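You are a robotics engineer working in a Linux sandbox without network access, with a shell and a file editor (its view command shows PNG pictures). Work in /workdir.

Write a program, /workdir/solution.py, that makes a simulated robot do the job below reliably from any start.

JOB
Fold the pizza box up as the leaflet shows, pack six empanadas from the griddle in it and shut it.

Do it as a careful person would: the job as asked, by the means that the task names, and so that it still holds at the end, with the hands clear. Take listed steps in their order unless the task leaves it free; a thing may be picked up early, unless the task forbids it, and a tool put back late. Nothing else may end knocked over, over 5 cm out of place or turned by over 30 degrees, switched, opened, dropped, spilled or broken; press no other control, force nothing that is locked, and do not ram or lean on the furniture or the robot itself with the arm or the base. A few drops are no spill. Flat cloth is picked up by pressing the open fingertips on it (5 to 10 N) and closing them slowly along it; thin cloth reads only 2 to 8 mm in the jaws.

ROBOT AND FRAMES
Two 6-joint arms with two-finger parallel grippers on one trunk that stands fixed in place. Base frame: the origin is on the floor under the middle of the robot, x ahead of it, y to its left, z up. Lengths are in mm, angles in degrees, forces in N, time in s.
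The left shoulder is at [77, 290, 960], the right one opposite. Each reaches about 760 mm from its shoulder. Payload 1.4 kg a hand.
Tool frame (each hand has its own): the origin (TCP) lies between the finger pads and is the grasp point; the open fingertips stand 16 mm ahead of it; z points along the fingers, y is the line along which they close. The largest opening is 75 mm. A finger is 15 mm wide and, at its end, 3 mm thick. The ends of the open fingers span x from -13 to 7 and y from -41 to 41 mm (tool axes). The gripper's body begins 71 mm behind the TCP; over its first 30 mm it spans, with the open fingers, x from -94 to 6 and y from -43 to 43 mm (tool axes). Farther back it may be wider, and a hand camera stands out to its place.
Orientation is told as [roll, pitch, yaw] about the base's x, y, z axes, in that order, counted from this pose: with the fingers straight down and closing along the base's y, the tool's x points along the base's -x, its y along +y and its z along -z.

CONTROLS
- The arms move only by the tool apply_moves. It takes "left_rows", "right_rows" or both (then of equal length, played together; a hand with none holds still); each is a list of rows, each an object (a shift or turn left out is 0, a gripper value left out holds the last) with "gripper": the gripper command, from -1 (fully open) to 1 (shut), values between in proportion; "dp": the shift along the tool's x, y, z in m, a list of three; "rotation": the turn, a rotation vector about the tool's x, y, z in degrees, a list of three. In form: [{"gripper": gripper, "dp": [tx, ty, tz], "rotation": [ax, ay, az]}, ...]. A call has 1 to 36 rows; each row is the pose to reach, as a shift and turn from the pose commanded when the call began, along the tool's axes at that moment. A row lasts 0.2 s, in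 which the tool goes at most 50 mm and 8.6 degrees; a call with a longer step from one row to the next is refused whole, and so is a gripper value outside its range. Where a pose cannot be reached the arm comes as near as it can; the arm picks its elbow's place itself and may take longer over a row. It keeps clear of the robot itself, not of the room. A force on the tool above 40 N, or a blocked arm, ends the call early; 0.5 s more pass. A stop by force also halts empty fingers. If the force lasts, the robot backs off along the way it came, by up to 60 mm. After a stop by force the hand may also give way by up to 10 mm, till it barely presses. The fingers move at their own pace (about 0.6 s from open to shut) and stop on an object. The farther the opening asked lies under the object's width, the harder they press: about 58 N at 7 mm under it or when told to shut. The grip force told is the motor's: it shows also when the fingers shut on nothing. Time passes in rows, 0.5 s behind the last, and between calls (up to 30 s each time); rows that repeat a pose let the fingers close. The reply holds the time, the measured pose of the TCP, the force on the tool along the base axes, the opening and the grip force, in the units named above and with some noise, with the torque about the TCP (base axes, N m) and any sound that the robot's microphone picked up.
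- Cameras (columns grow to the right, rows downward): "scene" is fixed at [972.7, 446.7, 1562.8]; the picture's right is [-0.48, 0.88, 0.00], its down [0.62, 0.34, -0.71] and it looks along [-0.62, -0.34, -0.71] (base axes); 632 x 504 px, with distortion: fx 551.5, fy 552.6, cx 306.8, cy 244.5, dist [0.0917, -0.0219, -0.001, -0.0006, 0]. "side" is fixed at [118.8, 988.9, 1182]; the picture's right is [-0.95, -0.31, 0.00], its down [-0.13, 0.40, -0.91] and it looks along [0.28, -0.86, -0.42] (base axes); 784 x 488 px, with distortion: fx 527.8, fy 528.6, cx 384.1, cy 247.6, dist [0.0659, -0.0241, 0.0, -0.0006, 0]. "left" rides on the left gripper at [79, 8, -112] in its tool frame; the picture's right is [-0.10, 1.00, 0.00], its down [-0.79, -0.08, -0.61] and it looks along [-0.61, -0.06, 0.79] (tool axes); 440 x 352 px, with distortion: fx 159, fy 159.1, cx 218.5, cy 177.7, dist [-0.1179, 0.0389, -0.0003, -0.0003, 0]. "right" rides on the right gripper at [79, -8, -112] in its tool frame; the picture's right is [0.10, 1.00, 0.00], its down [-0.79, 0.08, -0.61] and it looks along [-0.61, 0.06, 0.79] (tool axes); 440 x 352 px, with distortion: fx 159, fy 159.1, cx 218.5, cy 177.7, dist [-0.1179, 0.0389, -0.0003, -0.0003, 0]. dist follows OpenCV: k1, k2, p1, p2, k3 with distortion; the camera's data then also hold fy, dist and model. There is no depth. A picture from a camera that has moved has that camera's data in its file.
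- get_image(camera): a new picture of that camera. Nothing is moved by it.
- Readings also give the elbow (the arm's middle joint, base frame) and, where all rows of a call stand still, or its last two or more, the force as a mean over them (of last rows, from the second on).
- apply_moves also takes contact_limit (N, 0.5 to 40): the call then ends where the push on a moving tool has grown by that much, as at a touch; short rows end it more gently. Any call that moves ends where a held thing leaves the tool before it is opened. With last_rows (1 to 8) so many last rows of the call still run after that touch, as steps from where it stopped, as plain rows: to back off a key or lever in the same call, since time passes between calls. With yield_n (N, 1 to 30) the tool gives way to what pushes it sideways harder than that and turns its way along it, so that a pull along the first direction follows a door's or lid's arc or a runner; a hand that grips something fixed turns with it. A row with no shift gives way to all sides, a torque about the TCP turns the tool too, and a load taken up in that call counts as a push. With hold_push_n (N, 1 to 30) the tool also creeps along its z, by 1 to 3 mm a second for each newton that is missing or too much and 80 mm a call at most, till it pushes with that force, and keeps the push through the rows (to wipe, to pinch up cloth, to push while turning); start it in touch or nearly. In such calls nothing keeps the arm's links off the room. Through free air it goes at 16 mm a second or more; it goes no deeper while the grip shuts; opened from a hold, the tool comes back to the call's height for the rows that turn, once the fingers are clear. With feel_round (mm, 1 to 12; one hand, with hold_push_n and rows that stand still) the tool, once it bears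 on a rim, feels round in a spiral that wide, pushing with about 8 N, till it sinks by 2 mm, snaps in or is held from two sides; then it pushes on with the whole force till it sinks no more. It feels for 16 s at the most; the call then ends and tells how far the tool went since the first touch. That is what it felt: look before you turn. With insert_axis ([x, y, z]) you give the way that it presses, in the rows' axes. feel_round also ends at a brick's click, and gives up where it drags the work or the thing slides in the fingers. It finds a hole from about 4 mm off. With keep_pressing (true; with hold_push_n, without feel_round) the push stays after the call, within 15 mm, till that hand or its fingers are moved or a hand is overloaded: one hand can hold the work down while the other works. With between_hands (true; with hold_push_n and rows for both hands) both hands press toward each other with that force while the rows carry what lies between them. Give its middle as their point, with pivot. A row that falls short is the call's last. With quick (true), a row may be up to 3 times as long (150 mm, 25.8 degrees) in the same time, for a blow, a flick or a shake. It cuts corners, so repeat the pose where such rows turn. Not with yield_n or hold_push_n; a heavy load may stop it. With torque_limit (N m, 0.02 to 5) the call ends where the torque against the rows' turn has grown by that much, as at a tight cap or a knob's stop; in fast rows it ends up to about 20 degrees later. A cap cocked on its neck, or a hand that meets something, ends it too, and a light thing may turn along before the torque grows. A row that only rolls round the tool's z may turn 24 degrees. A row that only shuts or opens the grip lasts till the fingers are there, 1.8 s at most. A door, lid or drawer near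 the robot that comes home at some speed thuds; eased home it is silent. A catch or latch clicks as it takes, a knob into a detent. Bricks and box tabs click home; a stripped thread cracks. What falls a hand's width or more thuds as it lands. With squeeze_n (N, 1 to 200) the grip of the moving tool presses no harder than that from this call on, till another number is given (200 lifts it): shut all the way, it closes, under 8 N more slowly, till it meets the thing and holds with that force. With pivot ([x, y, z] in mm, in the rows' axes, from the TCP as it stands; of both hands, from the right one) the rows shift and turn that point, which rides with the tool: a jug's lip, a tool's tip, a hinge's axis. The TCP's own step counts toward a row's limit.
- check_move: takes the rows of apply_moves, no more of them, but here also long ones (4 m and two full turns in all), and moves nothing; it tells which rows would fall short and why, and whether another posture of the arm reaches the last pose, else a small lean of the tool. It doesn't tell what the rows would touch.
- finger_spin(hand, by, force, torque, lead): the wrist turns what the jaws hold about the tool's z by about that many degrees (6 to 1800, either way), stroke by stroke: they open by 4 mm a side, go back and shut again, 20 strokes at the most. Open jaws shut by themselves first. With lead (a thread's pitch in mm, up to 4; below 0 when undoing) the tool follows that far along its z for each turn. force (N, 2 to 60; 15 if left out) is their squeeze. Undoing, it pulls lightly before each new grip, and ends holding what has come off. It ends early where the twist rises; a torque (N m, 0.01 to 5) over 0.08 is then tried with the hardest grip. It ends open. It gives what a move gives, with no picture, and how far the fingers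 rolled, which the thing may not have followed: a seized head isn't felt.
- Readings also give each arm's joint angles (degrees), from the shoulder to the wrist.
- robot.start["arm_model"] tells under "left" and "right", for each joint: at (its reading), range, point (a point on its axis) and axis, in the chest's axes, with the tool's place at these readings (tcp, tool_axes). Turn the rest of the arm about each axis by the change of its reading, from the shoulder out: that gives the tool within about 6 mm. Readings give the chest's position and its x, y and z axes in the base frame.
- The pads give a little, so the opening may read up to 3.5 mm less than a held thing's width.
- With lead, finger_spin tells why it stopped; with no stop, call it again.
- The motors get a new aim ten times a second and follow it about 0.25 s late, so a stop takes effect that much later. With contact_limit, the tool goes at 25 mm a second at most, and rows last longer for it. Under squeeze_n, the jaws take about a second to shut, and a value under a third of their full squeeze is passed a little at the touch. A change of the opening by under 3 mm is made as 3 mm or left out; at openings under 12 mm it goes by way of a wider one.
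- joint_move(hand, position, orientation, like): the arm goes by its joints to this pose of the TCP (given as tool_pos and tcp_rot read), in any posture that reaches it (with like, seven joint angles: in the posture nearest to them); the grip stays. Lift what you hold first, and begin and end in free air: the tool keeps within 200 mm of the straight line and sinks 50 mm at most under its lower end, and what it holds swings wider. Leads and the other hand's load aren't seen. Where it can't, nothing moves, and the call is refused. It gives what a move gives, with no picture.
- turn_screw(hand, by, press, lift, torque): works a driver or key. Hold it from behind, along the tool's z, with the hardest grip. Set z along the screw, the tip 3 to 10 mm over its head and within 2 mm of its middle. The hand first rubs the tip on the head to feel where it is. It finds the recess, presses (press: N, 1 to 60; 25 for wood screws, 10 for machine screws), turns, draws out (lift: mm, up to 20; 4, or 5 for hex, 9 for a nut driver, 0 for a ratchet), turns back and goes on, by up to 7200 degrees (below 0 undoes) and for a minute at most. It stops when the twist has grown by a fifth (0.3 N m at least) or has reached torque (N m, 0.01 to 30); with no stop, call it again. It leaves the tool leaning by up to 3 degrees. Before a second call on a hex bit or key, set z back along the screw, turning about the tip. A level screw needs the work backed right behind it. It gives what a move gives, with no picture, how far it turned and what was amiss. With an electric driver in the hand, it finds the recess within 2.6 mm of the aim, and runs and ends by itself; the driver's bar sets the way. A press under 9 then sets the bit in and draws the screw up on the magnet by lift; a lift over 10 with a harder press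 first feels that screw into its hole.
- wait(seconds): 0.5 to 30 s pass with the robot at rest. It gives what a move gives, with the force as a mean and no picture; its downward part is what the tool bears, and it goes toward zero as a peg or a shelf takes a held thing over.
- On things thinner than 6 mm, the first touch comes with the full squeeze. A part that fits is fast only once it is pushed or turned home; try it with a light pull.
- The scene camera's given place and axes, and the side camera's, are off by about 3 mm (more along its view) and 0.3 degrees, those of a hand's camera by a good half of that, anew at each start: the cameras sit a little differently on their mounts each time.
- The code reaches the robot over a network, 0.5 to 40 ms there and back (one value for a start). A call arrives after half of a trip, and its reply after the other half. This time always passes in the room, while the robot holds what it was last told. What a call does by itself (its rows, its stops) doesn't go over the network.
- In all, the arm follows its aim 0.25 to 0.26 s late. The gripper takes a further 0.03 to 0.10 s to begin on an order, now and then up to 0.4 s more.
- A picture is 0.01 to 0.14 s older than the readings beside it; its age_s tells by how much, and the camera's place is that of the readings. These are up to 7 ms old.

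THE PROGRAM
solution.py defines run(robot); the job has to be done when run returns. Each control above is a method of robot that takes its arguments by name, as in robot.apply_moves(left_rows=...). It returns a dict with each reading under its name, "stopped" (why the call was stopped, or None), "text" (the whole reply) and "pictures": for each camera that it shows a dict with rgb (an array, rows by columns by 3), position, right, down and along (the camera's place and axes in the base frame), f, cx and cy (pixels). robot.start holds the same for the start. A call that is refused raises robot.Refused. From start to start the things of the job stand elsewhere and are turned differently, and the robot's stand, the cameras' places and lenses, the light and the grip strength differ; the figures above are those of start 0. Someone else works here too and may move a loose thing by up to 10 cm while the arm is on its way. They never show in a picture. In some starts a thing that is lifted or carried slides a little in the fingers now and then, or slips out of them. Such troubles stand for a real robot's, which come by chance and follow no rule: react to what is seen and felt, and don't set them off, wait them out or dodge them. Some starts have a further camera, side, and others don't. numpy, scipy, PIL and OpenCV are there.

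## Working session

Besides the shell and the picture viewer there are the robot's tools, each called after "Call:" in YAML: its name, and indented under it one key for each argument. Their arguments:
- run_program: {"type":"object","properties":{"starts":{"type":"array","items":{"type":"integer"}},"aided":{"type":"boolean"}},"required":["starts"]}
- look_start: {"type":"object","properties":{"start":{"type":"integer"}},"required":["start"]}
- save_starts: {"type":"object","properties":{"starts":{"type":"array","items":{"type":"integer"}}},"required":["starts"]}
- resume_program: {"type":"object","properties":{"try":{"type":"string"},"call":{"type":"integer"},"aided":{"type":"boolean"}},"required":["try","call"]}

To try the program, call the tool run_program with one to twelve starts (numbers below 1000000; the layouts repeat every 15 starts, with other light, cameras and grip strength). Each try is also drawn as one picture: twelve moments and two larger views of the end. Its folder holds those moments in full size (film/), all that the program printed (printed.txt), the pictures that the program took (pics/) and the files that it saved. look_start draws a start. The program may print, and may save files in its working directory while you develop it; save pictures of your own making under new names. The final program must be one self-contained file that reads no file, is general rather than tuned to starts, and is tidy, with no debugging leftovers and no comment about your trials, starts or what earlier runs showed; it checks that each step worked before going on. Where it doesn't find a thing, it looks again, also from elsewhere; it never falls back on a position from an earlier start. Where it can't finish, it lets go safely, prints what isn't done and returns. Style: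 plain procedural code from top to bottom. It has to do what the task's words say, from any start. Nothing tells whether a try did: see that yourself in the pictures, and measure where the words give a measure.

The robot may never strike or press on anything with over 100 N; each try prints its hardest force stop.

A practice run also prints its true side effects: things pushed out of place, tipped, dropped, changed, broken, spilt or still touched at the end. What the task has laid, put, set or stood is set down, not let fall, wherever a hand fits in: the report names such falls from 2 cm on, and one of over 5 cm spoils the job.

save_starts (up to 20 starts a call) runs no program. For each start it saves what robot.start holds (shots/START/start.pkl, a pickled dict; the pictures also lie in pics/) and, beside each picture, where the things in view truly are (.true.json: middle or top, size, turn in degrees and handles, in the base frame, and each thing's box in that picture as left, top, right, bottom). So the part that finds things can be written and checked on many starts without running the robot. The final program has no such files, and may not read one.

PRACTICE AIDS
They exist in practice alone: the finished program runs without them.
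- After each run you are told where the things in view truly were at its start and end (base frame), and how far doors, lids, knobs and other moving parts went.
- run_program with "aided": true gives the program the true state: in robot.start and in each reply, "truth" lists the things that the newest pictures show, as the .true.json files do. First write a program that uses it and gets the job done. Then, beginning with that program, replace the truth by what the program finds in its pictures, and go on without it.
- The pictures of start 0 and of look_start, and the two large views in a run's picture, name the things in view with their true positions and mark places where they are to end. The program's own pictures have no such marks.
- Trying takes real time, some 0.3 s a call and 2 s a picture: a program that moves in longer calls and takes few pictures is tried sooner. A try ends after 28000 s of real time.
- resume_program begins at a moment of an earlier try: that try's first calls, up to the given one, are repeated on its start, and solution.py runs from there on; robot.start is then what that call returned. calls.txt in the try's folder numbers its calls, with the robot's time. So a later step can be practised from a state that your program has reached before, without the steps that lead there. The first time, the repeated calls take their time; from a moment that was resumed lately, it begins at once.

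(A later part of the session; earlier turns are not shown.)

```bash
cd /workdir; cat dev/front.py; cat dev/f2.py
```

```text
from fold import *
def outside(P0,R,org,axes,ext,mh):
    for s in np.arange(-25,70,1.):
        q=(P0+s*mh+FING@R.T-org)@axes.T
        if not((q[:,0]>ext[0])&(q[:,0]<ext[1])&(q[:,1]>ext[2])&(q[:,1]<ext[3])&(q[:,2]<1.5)).any(): break
    return P0+s*mh
def ear2(h,su,sv,R,top=135,r=38,zt=26):
    nm=('right' if su>0 else 'left'); sg=angle(nm+' side'); name=nm+(' back ear' if sv>0 else ' front ear'); plog('=====',name,sg)
    e=np.array([su*cos(sg),0,sin(sg)]); n=np.array([-su*sin(sg),0,cos(sg)]); v=np.array([0,sv,0.]); H=np.array([su*101.5,sv*98.2,1.5])
    m=lambda t: sin(t)*v-cos(t)*n
    def T(t,gap=0):
        b=cos(t)*v+sin(t)*n; mh=m(t)*[1,1,0]; mh/=np.linalg.norm(mh)
        return outside(H+zt*e+r*b,R,H,np.array([e,b,m(t)]),(0,51,0,61),mh)+gap*mh
    t0=angle(name)
    mv(h,(T(t0,12)+[0,0,65],R,0),squeeze_n=200); mv(h,(T(t0,12),R,0),tag='in')
    ts=np.linspace(t0,top,15); way=[(T(t),R,0,0,None,-m(t)*(0.5+t/100)) for t in ts]
    mv(h,*way[:8],tag='half'); mv(h,*way[8:],tag="top"); wait(3)
    mv(h,*[(T(t,2),R,0) for t in(120,100,80)],(T(65,8),R,0),(T(65,8)+[0,0,65],R,0)); snap(h); wait(.5,'rest'); setbox()
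def place(h,x,y,yaw,at=(0,20),D=8):
    at=np.array([*at,3.])
    for i in range(3):
        d=(np.array([x,y,740])-B['c'])@B['R']; a=yaw-np.degrees(np.arctan2(B['R'][1,0],B['R'][0,0])); plog('place',d,a)
        if np.linalg.norm(d)<8 and abs(a)<3: break
        R=ori(0); e=d+rz(a)@at; n=(e-at)/np.linalg.norm(e-at)
        mv(h,(at+[0,0,80],R,75),(at+[0,0,10],R,75),(at,R,75,0,None,D*Z),step=20)
        mv(h,(at,R,75,0,None,D*Z+.5*D*n),(e,ori(a),75,0,None,D*Z+.5*D*n),step=8)
        p=tipnow(h,0); mv(h,(p,ori(a),75,0,None,D*Z),(p+[0,0,80],ori(a),75),step=15); snap(h); wait(.5,'placed'); setbox()
def leanR(h,tip,t,psi):
    d=B['c']+B['R']@np.array(tip,float)-[60,-300*SG[h],0]; az=np.degrees(np.arctan2(d[1],d[0])-np.arctan2(B['R'][1,0],B['R'][0,0])); return rz(az)@ry(-t)@rz(psi-az)@R0
def hold2(h,uv,t,psi,F=20,w=0):
    R=leanR(h,[*uv,3],t,psi); z=3+6*abs(R[2,0])+(w/2+1)*abs(R[2,1]); HOLD[h]=(uv,R,z,w)
    mv(h,([*uv,90],R,w),squeeze_n=200); mv(h,([*uv,z+12],R,w),([*uv,z],R,w,0,None,F*Z),step=15,tag='held')
def letgo2(h,up=90):
    uv,R,z,w=HOLD.pop(h); mv(h,([*uv,z],R,w),([*uv,up],R,w),step=20)
def crack5(f,D=18,Fi=4,sq=13,top=36,turn=3,a=16,t0=None,stage=99,dw=0):
    h,O,o,L=f.h,f.O,f.o,f.L; t0=angle(f.name) if t0 is None else t0; plog('--- crack5',f.name,D,Fi,sq,top,turn,a,t0)
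    x0=L*cos(t0); w=min(75,a+x0+7); r0=-np.degrees(3/w); P=f.P(x0+7-w,3)
    mv(h,(P+[0,0,67],O(0),w,-o),squeeze_n=sq)
    mv(h,(P+[0,0,10],O(r0),w,-o),(P,O(r0),w,-o,None,3*Z,3*Z),step=12,tag='land')
    P=tipnow(h,-o)
    mv(h,(P,O(r0),w,-o,None,D*Z,3*Z-2*f.d),(P,O(r0),w-7,-o,1,D*Z,3*Z-Fi*f.d),tag='close')
    w=S['r'][h+'_gripper_width']; P=tipnow(h,-o); a=w-x0; way=[]
    for t in np.arange(turn,top+1,turn)*1.0:
        dx,dz=a+L*cos(max(t,t0)),L*sin(t)
        way.append((P,O(r0+np.degrees(np.arctan2(dz,dx))),np.hypot(dx,dz),-o,1,D*Z,-Fi*f.d))
    for i in range(0,len(way),stage):
        mv(h,*way[i:i+stage],turn=8.5,tag='crack')
        if stage<99: snap(h); wait(.5,'')
    R=way[-1][1]; dw and wait(dw,"dwell")
    mv(h,(P,R,75,-o,None,5*Z),(P-8*f.d+[0,0,6],O(15),75,-o),(P-8*f.d+[0,0,67],O(0),75,-o),turn=8); snap(h); wait(.5,'rest'); setbox()
FL['IW']=Flap('left',(-22,-156),180,'inner wall',53.5,flip=-1)
LAG={}
def track(h,ws,tag=None,gain=.8,cap=9,reset=False,**kw):
    "move through waypoints (tip,R,w,f[,g]) adding the joint lag seen so far"
    if reset or h not in LAG: LAG[h]=np.zeros(6)
    way=[]
    for w in ws:
        a,A,g=W(h,*w); q=ik(h,a,A); way.append((*fk(h,q+LAG[h]),g))
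    r=play({h:way},quiet=True,**kw); brief([h],tag); chk(r)
    d=LAG[h]+gain*(q-ik(h,*pose(r,h))); LAG[h]=d*min(1,cap/max(abs(d).max(),1e-6))
def FP(x,z,u): return np.array([u,-101.5+x,z])
def plough(u=-10,lam=35,p=-15):
    h='right'; R=ori(0,lam,p); z0=1.7+6*sin(-p)*cos(lam); plog('--- plough')
    mv(h,(FP(-120,70,u),R,75,-1)); mv(h,(FP(-120,12,u),R,75,-1),(FP(-120,z0,u),R,75,-1,None,3*Z),step=12,tag='land')
    mv(h,(FP(-104,z0,u),R,75,-1,None,3*Z+[0,5,0]),step=5,tag='push'); snap(h)
    mv(h,(FP(-90,18,u),R,75,-1,None,[0,5,1]),step=6,tag='up1'); snap(h)
    mv(h,(FP(-66,40,u),R,75,-1,None,[0,4,1]),(FP(-42,56,u),R,75,-1,None,[0,3,1]),step=10,tag='up2'); snap(h)
    mv(h,(FP(-90,30,u),R,75,-1),(FP(-135,40,u),R,75,-1),(FP(-150,80,u),R,75,-1),step=20); snap(h); wait(.5,'rest')
def chain(t1,phi,r):
    a=np.array([-cos(t1),sin(t1)])*51.2+[0,1.5]; b=a+6.6*np.array([-cos(t1+phi/2),sin(t1+phi/2)])
    t=t1+phi; return b+r*np.array([-cos(t),sin(t)])-1.5*np.array([sin(t),cos(t)])
def roll(u=-10,p=-25):
    h='right'; plog('--- roll'); O=lambda l: ori(0,l,p)
    mv(h,(FP(-135,60,u),O(45),0,1),squeeze_n=30); mv(h,(FP(-125,18,u),O(45),0,1),(FP(-85,20,u),O(45),0,1),tag='in',step=15)
    track(h,[(FP(-55,50,u),O(50),0,1)],'a',reset=True,step=10)
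    track(h,[(FP(-25,75,u),O(55),25,1)],'b',step=10); snap(h)
    track(h,[(FP(0,82,u),O(55),45,1)],'c',step=10); snap(h)
    for phi,r,zl in((45,32,40),(65,31,38),(85,30,36),(105,30,32),(125,30,28),(145,30,24),(160,30,22)):
        U=chain(90,phi,r); d=U-[-2,zl]; track(h,[(FP(*U,u),O(np.degrees(np.arctan2(d[1],d[0]))),np.linalg.norm(d),1)],'phi%d'%phi,step=8,turn=5); snap(h)
    snap('side'); mark('roll')
    track(h,[(FP(8,20,u),O(0),10,1,1)]*5,'shut',squeeze_n=60); snap(h); snap('side')
    track(h,[(FP(20,20,u),O(0),40,1)]*3,'open'); mv(h,(FP(20,100,u),O(0),40,1)); snap(h); snap('side'); wait(.5,'rest')
def push(t1,phi,r,k=5.):
    U=chain(t1,phi,r); Hm=np.array([-cos(t1),sin(t1)])*53+[0,1.5]; M=lambda t,t0: k*max(0,min(t-t0,.424*t+7))
    A=np.array([[U[1]-1.5,-U[0]],[U[1]-Hm[1],Hm[0]-U[0]]]); F=np.linalg.solve(A,[M(t1,15)*(1+.15*(t1>70)),M(phi/2,5)])
    return U,np.array([0,*F])
def roll(u=-10,p=-32,r=33):
    h='right'; plog('--- roll'); O=lambda l: ori(0,l,p)
    mv(h,(FP(-130,60,u),O(45),0,1),squeeze_n=60); mv(h,(FP(-120,24,u),O(45),0,1),(FP(*chain(16,12,r),u)+[0,-8,0],O(45),0,1),tag='in',step=15)
    def way(t1,phi,l,w):
        U,F=push(t1,phi,r)
        if np.linalg.norm(F)>7: F*=7/np.linalg.norm(F)
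        return (FP(*U,u)+[0,-1.5,1.5+4*sin(-p)*(t1+phi>120)],O(l),w,1,None,F)
    mv(h,way(25,22,45,0),way(35,32,45,0),way(48,42,45,0),tag='a',step=8); snap(h)
    mv(h,way(60,52,45,20),way(70,62,40,40),tag='b',step=8); snap(h)
    mv(h,way(78,75,35,52),tag='c',step=6); snap(h)
    mv(h,way(84,90,28,52),tag='d',step=6); snap(h)
    mv(h,way(88,105,22,48),tag='e',step=6); snap(h); snap('side'); mark('roll')
    for phi,l,D,Fv in((120,15,7,2),(135,10,8,3),(150,5,7,3),(165,0,5,3)):
        U=chain(90,phi,r); w=(U[0]+2)/cos(l)
        mv(h,(FP(*U,u),O(l),w,1,None,D*Z,[0,Fv,0]),tag='phi%d'%phi,step=4,turn=3); snap(h)
    snap('side')
    mv(h,*[(FP(8,20,u),O(0),10,1,1,3*Z,[0,2,0])]*5,tag='shut'); snap(h); snap('side')
    mv(h,*[(FP(20,20,u),O(0),40,1)]*3,tag='open'); mv(h,(FP(20,100,u),O(0),40,1)); snap(h); snap('side'); wait(.5,'rest')
def plough(u=-10,lam=35,p=-15,top=120):
    h='right'; R=ori(0,lam,p); z0=1.7+6*sin(-p)*cos(lam); plog('--- plough')
    def T(f):
        if f<55: s=np.interp(f,[5,55],[6,22]); return FP(-51.2-57*cos(f)+s*sin(lam),max(z0,57*sin(f)-s*cos(lam)+2),u)
        return FP(-51.2-35*cos(f)-3*sin(f),2+35*sin(f)-2*cos(f),u)
    mv(h,(FP(-120,70,u),R,75,-1)); mv(h,(FP(-120,12,u),R,75,-1),(FP(-120,z0,u),R,75,-1,None,3*Z),step=12,tag='land')
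    mv(h,(T(5),R,75,-1,None,3*Z+[0,5,0]),step=5,tag='push')
    mv(h,*[(T(f),R,75,-1,None,[0,6,0]) for f in(12,20,28)],step=6,tag='28'); snap(h)
    mv(h,*[(T(f),R,75,-1,None,[0,4,-1]) for f in(37,46,55)],step=6,tag='55'); snap(h)
    mv(h,*[(T(f),R,75,-1,None,[0,3,-1.5]) for f in(66,78,90)],step=8,tag='90'); snap(h)
    mv(h,*[(T(f),R,75,-1,None,[0,2.5,-3]) for f in np.linspace(100,top,3)],step=8,tag='top'); snap(h)
    mv(h,(T(90),R,75,-1),(T(60),R,75,-1),(FP(-105,35,u),R,75,-1),(FP(-125,80,u),R,75,-1),step=20); snap(h); wait(.5,'rest')
def roll(u=-10,p=-32,r=28):
    h='right'; plog('--- roll'); O=lambda l: ori(0,l,p)
    def C(t1,f):
        t=t1+f; return np.array([-cos(t1),sin(t1)])*51.2+[0,1.5]+(r+6.6)*np.array([-cos(t),sin(t)])-4*np.array([sin(t),cos(t)])
    mv(h,(FP(-110,70,u),O(45),0,1),squeeze_n=60); mv(h,(FP(-100,32,u),O(45),0,1),(FP(*C(0,55),u),O(45),0,1),tag='in',step=15)
    def way(t1,f,l,w,F=2.5): return (FP(*C(t1,f),u),O(l),w,1,None,F*np.array([0,cos(t1),-sin(t1)]))
    mv(h,way(5,70,45,0,1),way(12,80,45,0),way(30,85,45,0),tag='a',step=8); snap(h)
    mv(h,way(45,85,42,15),way(60,85,38,30),tag='b',step=8); snap(h)
    mv(h,way(75,88,32,46),tag='c',step=6); snap(h)
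    mv(h,way(87,95,25,44,3),tag='d',step=6); snap(h); snap('side'); mark('roll')
    for phi,l,D,Fv in((110,20,5,0),(125,15,7,1),(140,10,8,2),(155,5,7,2),(168,0,5,2)):
        U=chain(90,phi,r); w=(U[0]+2)/cos(l)
        mv(h,(FP(*U,u),O(l),w,1,None,D*Z,[0,Fv,0]),tag='phi%d'%phi,step=4,turn=3); snap(h)
    snap('side')
    mv(h,*[(FP(8,20,u),O(0),10,1,1,3*Z,[0,1,0])]*5,tag='shut'); snap(h); snap('side')
    mv(h,*[(FP(20,20,u),O(0),40,1)]*3,tag='open'); mv(h,(FP(20,100,u),O(0),40,1)); snap(h); snap('side'); wait(.5,'rest')
def plough(u=-15,lam=35,p=-15,p2=-30,top=108):
    h='right'; R=ori(0,lam,p); z0=1.7+6*sin(-p)*cos(lam); plog('--- plough'); R2=ori(0,lam,p2)
    def T(f,s): return FP(-55-53*cos(f)+s*sin(lam),max(z0,53*sin(f)-s*cos(lam)+2),u)
    mv(h,(FP(-120,70,u),R,75,-1),squeeze_n=40); mv(h,(FP(-120,12,u),R,75,-1),(FP(-120,z0,u),R,75,-1,None,3*Z),step=12,tag='land')
    mv(h,(T(5,6),R,75,-1,None,3*Z+[0,5,0]),step=5,tag='push')
    mv(h,*[(T(f,s),R,75,-1,None,[0,6,0]) for f,s in((14,9),(23,13),(32,17))],step=6,tag='32'); snap(h)
    mv(h,(T(40,20),R2,30,-1,None,[0,4,-1]),step=6,turn=4,tag='40'); snap(h)
    mv(h,(T(45,21),R2,12,-1,None,[0,3,-2]),(T(50,22),R2,7,-1,None,[0,2,-3]),*[(T(55,22),R2,3,-1,1,[0,2,-3])]*4,step=6,tag='shut'); snap(h)
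    d=tipnow(h,0)-FP(-57,1.5,u); r=np.linalg.norm(d[1:]); plog('r',r)
    way=[(FP(-57-r*cos(f),1.5+r*sin(f),u),ori(0,90-f,p2),3,0,1,4*Z) for f in np.linspace(55,top,9)]
    mv(h,*way[:6],tag='mid'); mv(h,*way[6:],*way[-1:]*5,tag='top'); snap(h)
    mv(h,*way[::-1],tag='back'); a=way[0]
    mv(h,*[(a[0],a[1],40,0)]*2,(a[0]+[0,-30,45],a[1],40,0),(FP(-125,90,u),R,40,0),step=20); snap(h); wait(.5,'rest')
def track(h,ws,tag=None,gain=.8,cap=11,reset=False,**kw):
    if reset or h not in LAG: LAG[h]=np.zeros(6)
    way=[]
    for w in ws:
        a,A,g=W(h,*w); q=ik(h,*W(h,*w[:5])[:2]); d=ik(h,a,A)-q+LAG[h]; d*=min(1,cap/max(abs(d).max(),1e-6)); way.append((*fk(h,q+d),g))
    r=play({h:way},quiet=True,**kw); e=tipnow(h,w[3])-w[0]; brief([h],tag and tag+' e%s lag%s'%(e.round().astype(int),d.round().astype(int))); chk(r)
    LAG[h]=np.clip(LAG[h]+gain*(q-ik(h,*pose(r,h))),-cap,cap); return e
def roll(u=-10,p=-32,r=27,F=5):
    h='right'; plog('--- roll'); O=lambda l: ori(0,l,p)
    def C(t1,f):
        t=t1+f; return np.array([-cos(t1),sin(t1)])*57.5+[0,1.5]+r*np.array([-cos(t),sin(t)])-4*np.array([sin(t),cos(t)])
    mv(h,(FP(-110,70,u),O(45),0,1),squeeze_n=60); mv(h,(FP(-100,30,u),O(45),0,1),(FP(*C(3,48),u),O(45),0,1),tag='in',step=15)
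    def way(t1,f,l,w,F=F): return (FP(*C(t1,f),u),O(l),w,1,None,F*np.array([0,cos(t1),-sin(t1)]))
    track(h,[way(10,70,45,0,3)],'10',reset=True,step=6)
    for a in((20,80,45,0),(32,85,45,0),(44,85,42,10),(56,85,38,22),(68,88,34,36),(78,92,30,42),(86,98,25,42)):
        track(h,[way(*a)],'%d'%a[0],step=6); snap(h)
    snap('side'); mark('roll')
    for phi,l,D,Fv in((112,20,6,0),(126,15,7,1),(140,10,8,2),(154,5,7,3),(168,0,5,3)):
        U=chain(90,phi,r); w=(U[0]+2)/cos(l)
        track(h,[(FP(*U,u),O(l),w,1,None,D*Z,[0,Fv,0])],tag='phi%d'%phi,step=4,turn=3); snap(h)
    snap('side')
    mv(h,*[(FP(8,24,u),O(0),10,1,1,3*Z,[0,1,0])]*5,tag='shut'); snap(h); snap('side')
    mv(h,*[(FP(20,20,u),O(0),40,1)]*3,tag='open'); mv(h,(FP(20,100,u),O(0),40,1)); snap(h); snap('side'); wait(.5,'rest')
def plough(u=-15,lam=35,p=-15,p2=-30,top=110):
    h='right'; R=ori(0,lam,p); z0=1.7+6*sin(-p)*cos(lam); plog('--- plough'); R2=ori(0,lam,p2)
    def T(f,s): return FP(-55-53*cos(f)+s*sin(lam),max(z0,53*sin(f)-s*cos(lam)+2),u)
    mv(h,(FP(-120,70,u),R,75,-1),squeeze_n=40); mv(h,(FP(-120,12,u),R,75,-1),(FP(-120,z0,u),R,75,-1,None,3*Z),step=12,tag='land')
    mv(h,(T(5,6),R,75,-1,None,3*Z+[0,5,0]),step=5,tag='push')
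    mv(h,*[(T(f,s),R,75,-1,None,[0,6,0]) for f,s in((14,9),(23,13),(32,17))],step=6,tag='32')
    mv(h,(T(40,20),R2,30,-1,None,[0,4,-1]),step=6,turn=4,tag='40')
    mv(h,(T(45,21),R2,12,-1,None,[0,3,-2]),(T(50,22),R2,7,-1,None,[0,2,-3]),*[(T(55,22),R2,3,-1,1,[0,2,-3])]*4,step=6,tag='shut'); snap(h)
    d=tipnow(h,0)-FP(-57,6,u); r=np.linalg.norm(d[1:]); plog('r',r)
    P=lambda t1,f,F: (FP(-56.5*cos(t1)-r*cos(f),4+56.5*sin(t1)+r*sin(f),u),ori(0,90-f,p2),3,0,1,F)
    way=[P(0,f,4*Z) for f in np.linspace(55,top,9)]
    mv(h,*way[:6],tag='mid'); mv(h,*way[6:],*way[-1:]*5,tag='top'); snap(h)
    mv(h,*[P(t,f,5*np.array([0,sin(t),cos(t)])*min(1,t/20)) for t,f in((8,100),(16,97),(24,95),(32,95),(40,95),(48,97))],tag='lift'); snap(h)
    a=P(22,75,None); mv(h,P(35,85,None),a,tag='back')
    mv(h,*[(a[0],a[1],40,0)]*2,(a[0]+[0,-15,50],a[1],40,0),(FP(-110,110,u),R,40,0),step=20); snap(h); wait(.5,'rest')
def raisewall(u=-10,p=-30,lam=45):
    h='right'; R=ori(0,lam,p); plog('--- raise'); t0=angle('front wall')
    def T(t): 
        if t<55: return FP(-53*cos(t)+14*sin(lam)-5,max(6,53*sin(t)-14*cos(lam)-2),u)
        return FP(-38*cos(t)-4.5*sin(t),1.5+38*sin(t)-4.5*cos(t),u)
    mv(h,(FP(-95,70,u),R,0),squeeze_n=60); mv(h,(FP(-75,8,u),R,0),(T(t0)+[0,-4,0],R,0),step=12,tag='in')
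    way=lambda t: (T(t),R,0,0,None,5.5*np.array([0,sin(t),cos(t)]))
    for i,t in enumerate((t0+10,45,60,72,82,90)): track(h,[way(t)],'t%d'%t,reset=i==0,step=5)
    snap(h); mv(h,(T(70),R,0),(T(50)+[0,-15,0],R,0),(FP(-75,50,u),R,0),step=12); snap(h); wait(.5,'rest')
def roll(u=-10,p=-32,r=27):
    h='right'; plog('--- roll'); O=lambda l: ori(0,l,p)
    def C(t1,f):
        t=t1+f; return np.array([-cos(t1),sin(t1)])*57.5+[0,1.5]+r*np.array([-cos(t),sin(t)])-4*np.array([sin(t),cos(t)])
    t0=angle('front wall'); f0=angle('wall top')+angle('inner wall')
    mv(h,(FP(*C(t0,f0)+[-20,5],u),O(45),0,1),squeeze_n=60); mv(h,(FP(*C(t0,f0),u),O(45),0,1),tag='in',step=8)
    def way(t1,f,l,w,F): return (FP(*C(t1,f),u),O(l),w,1,None,F*np.array([0,sin(t1+f-10),cos(t1+f-10)]))
    for i,a in enumerate(((56,64,45,15,2),(65,76,40,32,3.5),(73,88,34,44,5),(81,98,28,42,6),(88,106,24,39,7))):
        track(h,[way(*a)],'%d'%a[0],step=6,reset=i==0); snap(h)
    snap('side'); mark('roll')
    for phi,l,D,Fv in((118,18,7,1),(130,14,8,2),(142,10,8,3),(154,5,7,4),(168,0,5,4)):
        U=chain(90,phi,r); w=(U[0]+2)/cos(l)
        track(h,[(FP(*U,u),O(l),w,1,None,D*Z,[0,Fv,0])],tag='phi%d'%phi,step=4,turn=3); snap(h)
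    snap('side')
    mv(h,*[(FP(8,24,u),O(0),10,1,1,3*Z,[0,1,0])]*5,tag='shut'); snap(h); snap('side')
    mv(h,*[(FP(20,20,u),O(0),40,1)]*3,tag='open'); mv(h,(FP(20,100,u),O(0),40,1)); snap(h); snap('side'); wait(.5,'rest')
def bend(f,top=145,F=7,dw=9,r=36):
    h,O,o=f.h,f.O,f.o; plog('--- bend',f.name)
    T=lambda t: f.P(r*cos(t)+1.5*sin(t),1.5+r*sin(t)-1.5*cos(t)); N=lambda t: -f.d*sin(t)-Z*cos(t)
    mv(h,(f.P(36,75),O(0),40,o)); mv(h,(f.P(36,35),O(0),40,o),step=20)
    mv(h,*[(T(t),O(0),40,o,None,N(t)*F*min(1,(t-70)/50)) for t in np.linspace(85,top,9)],tag='bent')
    wait(dw,'dwell %d'%dw)
    mv(h,*[(T(t),O(0),40,o) for t in(130,110,90)],(f.P(20,r+5),O(0),40,o),(f.P(20,80),O(0),40,o),step=15); snap(h); wait(.5,'rest'); setbox()
from front import *
import model as M
def hingelift(top=30,v=50):
    h='left'; plog('--- hingelift'); sg=angle('right side'); P=np.array([101.5,v,20.]); H=np.array([0,-101.5,1.5])
    R=ry(-8)@ori(-90); mv(h,(P+[0,0,70],R,50),squeeze_n=40); mv(h,(P,R,50),*[(P,R,3,0,1)]*5,tag='grip')
    way=[(H+rx(t)@(P-H),rx(t)@R,3,0,1,np.array([0,0,3*min(1,t/12)])) for t in np.linspace(0,top,9)]
    mv(h,*way,tag='up'); snap(h); wait(4,'dw'); mv(h,*[w[:5] for w in way[::-1]],tag='down')
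    mv(h,*[(P,R,50)]*3,(P+[0,0,80],R,50)); snap(h); wait(.5,'rest'); setbox()
def C(t1,f,r=36):
    t=t1+f; k=np.clip((f-20)/70,0,1); a=np.array([-cos(t1),sin(t1)])*51.2+[0,1.5]; w=t1+min(f,90)
    return a+6.6*np.array([-cos(w),sin(w)])+r*np.array([-cos(t),sin(t)])-3.5*np.array([sin(t),cos(t)])
def sweep(u=-10,p=-28):
    h='right'; plog('--- sweep'); O=lambda l: ori(0,l,p); t0=angle('front wall'); zt=1.7+6*sin(-p)*cos(45)
    def E(t,s=18): return FP(-108*cos(t)+s*sin(45)-5,max(zt,108*sin(t)-s*cos(45)),u)
    mv(h,(FP(-128,70,u),O(45),0),squeeze_n=60); mv(h,(FP(-128,zt+2,u),O(45),0),(E(t0),O(45),0),step=12,tag='in')
    N=lambda t: np.array([0,sin(t),cos(t)])
    mv(h,*[(E(t),O(45),0,0,None,N(t)*3*min(1,(t-t0)/12)) for t in np.linspace(t0,45,6)],step=8,tag='45'); snap(h)
    def way(t1,f,l,w,F,F2=None): return (FP(*C(t1,f),u),O(l),w,1,None,F*N(t1+f),F2)
    for i,a in enumerate(((58,10,45,0,3),(72,10,45,0,3),(88,12,45,15,3.5),(92,30,45,30,5),(92,50,42,42,5.5),(91,70,36,48,5.5),(90,90,30,48,5.5))):
        track(h,[way(*a)],'%d/%d'%a[:2],step=8,reset=i==0,gain=.5); snap(h)
    snap('side'); mark('roll')
    for f,l,D,Fv in((105,24,7,1),(120,18,8,2),(135,12,8,3),(150,6,7,4),(165,0,5,4)):
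        U=C(90,f,32); w=(U[0]+2)/cos(l)
        track(h,[(FP(*U,u),O(l),w,1,None,D*Z,[0,Fv,0])],tag='phi%d'%f,step=4,turn=3,gain=.5); snap(h)
    snap('side')
    mv(h,*[(FP(8,24,u),O(0),10,1,1,3*Z,[0,1,0])]*5,tag='shut'); snap(h); snap('side')
    mv(h,*[(FP(20,20,u),O(0),40,1)]*3,tag='open'); mv(h,(FP(20,100,u),O(0),40,1)); snap(h); snap('side'); wait(.5,'rest')
def hold2(h,uv,t,psi,F=20,w=0):
    R=leanR(h,[*uv,3],t,psi); z=3+6*abs(R[2,0])+(w/2+1)*abs(R[2,1]); HOLD[h]=(uv,R,z,w)
    mv(h,([*uv,90],R,w),squeeze_n=200); mv(h,([*uv,z+12],R,w),([*uv,z-1],R,w),([*uv,z-2],R,w),([*uv,z-2],R,w,0,None,F*Z/3),([*uv,z-2],R,w,0,None,F*Z),step=15,tag='held')
def hingelift(top=30,v=50,D=20):
    h='left'; plog('--- hingelift'); P=np.array([101.5,v,20.]); H=np.array([0,-101.5,1.5])
    R=ry(-1)@ori(-90); mv(h,(P+[0,0,70],R,50),squeeze_n=25); mv(h,(P,R,50),*[(P,R,3,0,1)]*5,tag='grip')
    way=[(H+rx(t)@(P-H),ry(-t/6)@rx(t*.8)@R,3,0,1,np.array([0,0,3*min(1,t/12)])) for t in np.linspace(0,top,9)]
    mv(h,*way,tag='up'); snap(h); wait(4,'dw'); mv(h,*[w[:5] for w in way[:2:-1]],tag='down'); letgo2('right')
    mv(h,*[w[:5] for w in way[2::-1]],(P,R,3,0,1,D*Z),tag='pressed',squeeze_n=200)
def nudge(f,top=100):
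    h,O,o=f.h,f.O,f.o; r=36; T=lambda t: f.P(r*cos(t)+1.5*sin(t),1.5+r*sin(t)-1.5*cos(t))
    mv(h,(f.P(30,80),O(0),0)); mv(h,(f.P(30,35),O(0),0),(T(top)+3*f.d,O(0),0,0,None,-2*f.d),step=10,tag='nudged'); mv(h,(f.P(30,35),O(0),0),(f.P(30,90),O(0),0),step=10); wait(.5,'rest')
def sweep(u=-10,p=-28):
    h='right'; plog('--- sweep'); O=lambda l: ori(0,l,p); t0=angle('front wall'); zt=1.7+6*sin(-p)*cos(45)
    def E(t,s=18): return FP(-108*cos(t)+s*sin(45)-5,max(zt,108*sin(t)-s*cos(45)),u)
    mv(h,(FP(-128,70,u),O(45),0),squeeze_n=60); mv(h,(FP(-128,zt+2,u),O(45),0),(E(t0),O(45),0),step=12,tag='in')
    N=lambda t: np.array([0,sin(t),cos(t)])
    mv(h,*[(E(t),O(45),0,0,None,N(t)*3*min(1,(t-t0)/12)) for t in np.linspace(t0,45,6)],step=8,tag='45'); snap(h)
    def way(t1,f,l,w,F,F2=None): return (FP(*C(t1,f),u),O(l),w,1,None,F*N(t1+f),F2)
    for i,a in enumerate(((58,10,45,0,3),(72,10,45,0,3),(88,12,45,15,3.5),(90,30,45,30,5),(90,50,42,42,5.5),(90,70,36,48,5.5),(90,90,30,48,5.5))):
        track(h,[way(*a)],'%d/%d'%a[:2],step=8,reset=i==0,gain=.5); snap(h); a[1]>20 and (snap('side'),wait(.5,''))
    mark('roll')
    for f,l,D,Fv in((105,24,7,1),(120,18,8,2),(135,12,8,3),(150,6,7,4),(165,0,5,4)):
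        U=C(90,f,32); w=(U[0]+2)/cos(l)
        e=track(h,[(FP(*U,u),O(l),w,1,None,D*Z,[0,Fv,0])],tag='phi%d'%f,step=4,turn=3,gain=.5); snap(h)
        if e[2]>20: raise Far()
    snap('side')
    mv(h,*[(FP(8,24,u),O(0),10,1,1,3*Z,[0,1,0])]*5,tag='shut'); snap(h); snap('side')
    mv(h,*[(FP(20,20,u),O(0),40,1)]*3,tag='open'); mv(h,(FP(20,100,u),O(0),40,1)); snap(h); snap('side'); wait(.5,'rest')
def lock(u=-10,p=-28):
    h='right'; O=lambda l: ori(0,l,p); way=[]
    for f,l,D,Fv,r in((105,24,7,1,32),(120,18,7,2,35),(135,12,7,3,39),(150,5,6,4,43)):
        U=C(90,f,r); w=(U[0]+2)/cos(l); way.append((FP(*U,u),O(l),w,1,None,D*Z,[0,Fv,0]))
    mv(h,*way,step=6,turn=3,tag='150')
    mv(h,(FP(28,6,u),O(0),31,1,None,6*Z,[0,2,0]),step=6,tag='low')
    mv(h,*[(FP(8,6,u),O(0),10,1,1,2*Z,[0,1,0])]*6,tag='shut',squeeze_n=200); snap(h); snap('side')
    mv(h,*[(FP(20,10,u),O(0),34,1)]*3,tag='open'); mv(h,(FP(20,100,u),O(0),34,1)); snap(h); snap('side'); wait(.5,'rest')
def lock(u=-10,p=-28):
    h='right'; O=lambda l: ori(0,l,p)
    def way(f,l,D,Fv,r):
        U=C(90,f,r); w=(U[0]+2)/cos(l); return (FP(*U,u),O(l),w,1,None,D*Z,[0,Fv,0])
    mv(h,way(100,15,7,2,38),way(110,0,8,4,42),step=6,turn=4,tag='110')
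    mv(h,way(122,-3,10,5,43),way(135,-3,12,5,44),step=6,tag='135')
    for D in(13,17,21):
        mv(h,(FP(29,6,u),O(-3),32,1,None,D*Z,[0,5,0]),step=6,tag='low')
        if tipnow(h,1)[2]<10: break
    mv(h,(FP(29,6,u),O(-3),32,1,None,3*Z,[0,5,0]),*[(FP(8,6,u),O(0),10,1,1,0*Z,[0,3,0])]*6,tag='shut',squeeze_n=200,step=8); snap(h); snap('side')
    mv(h,*[(FP(20,10,u),O(0),34,1)]*3,tag='open'); mv(h,(FP(20,100,u),O(0),34,1)); snap(h); snap('side'); wait(.5,'rest')
```

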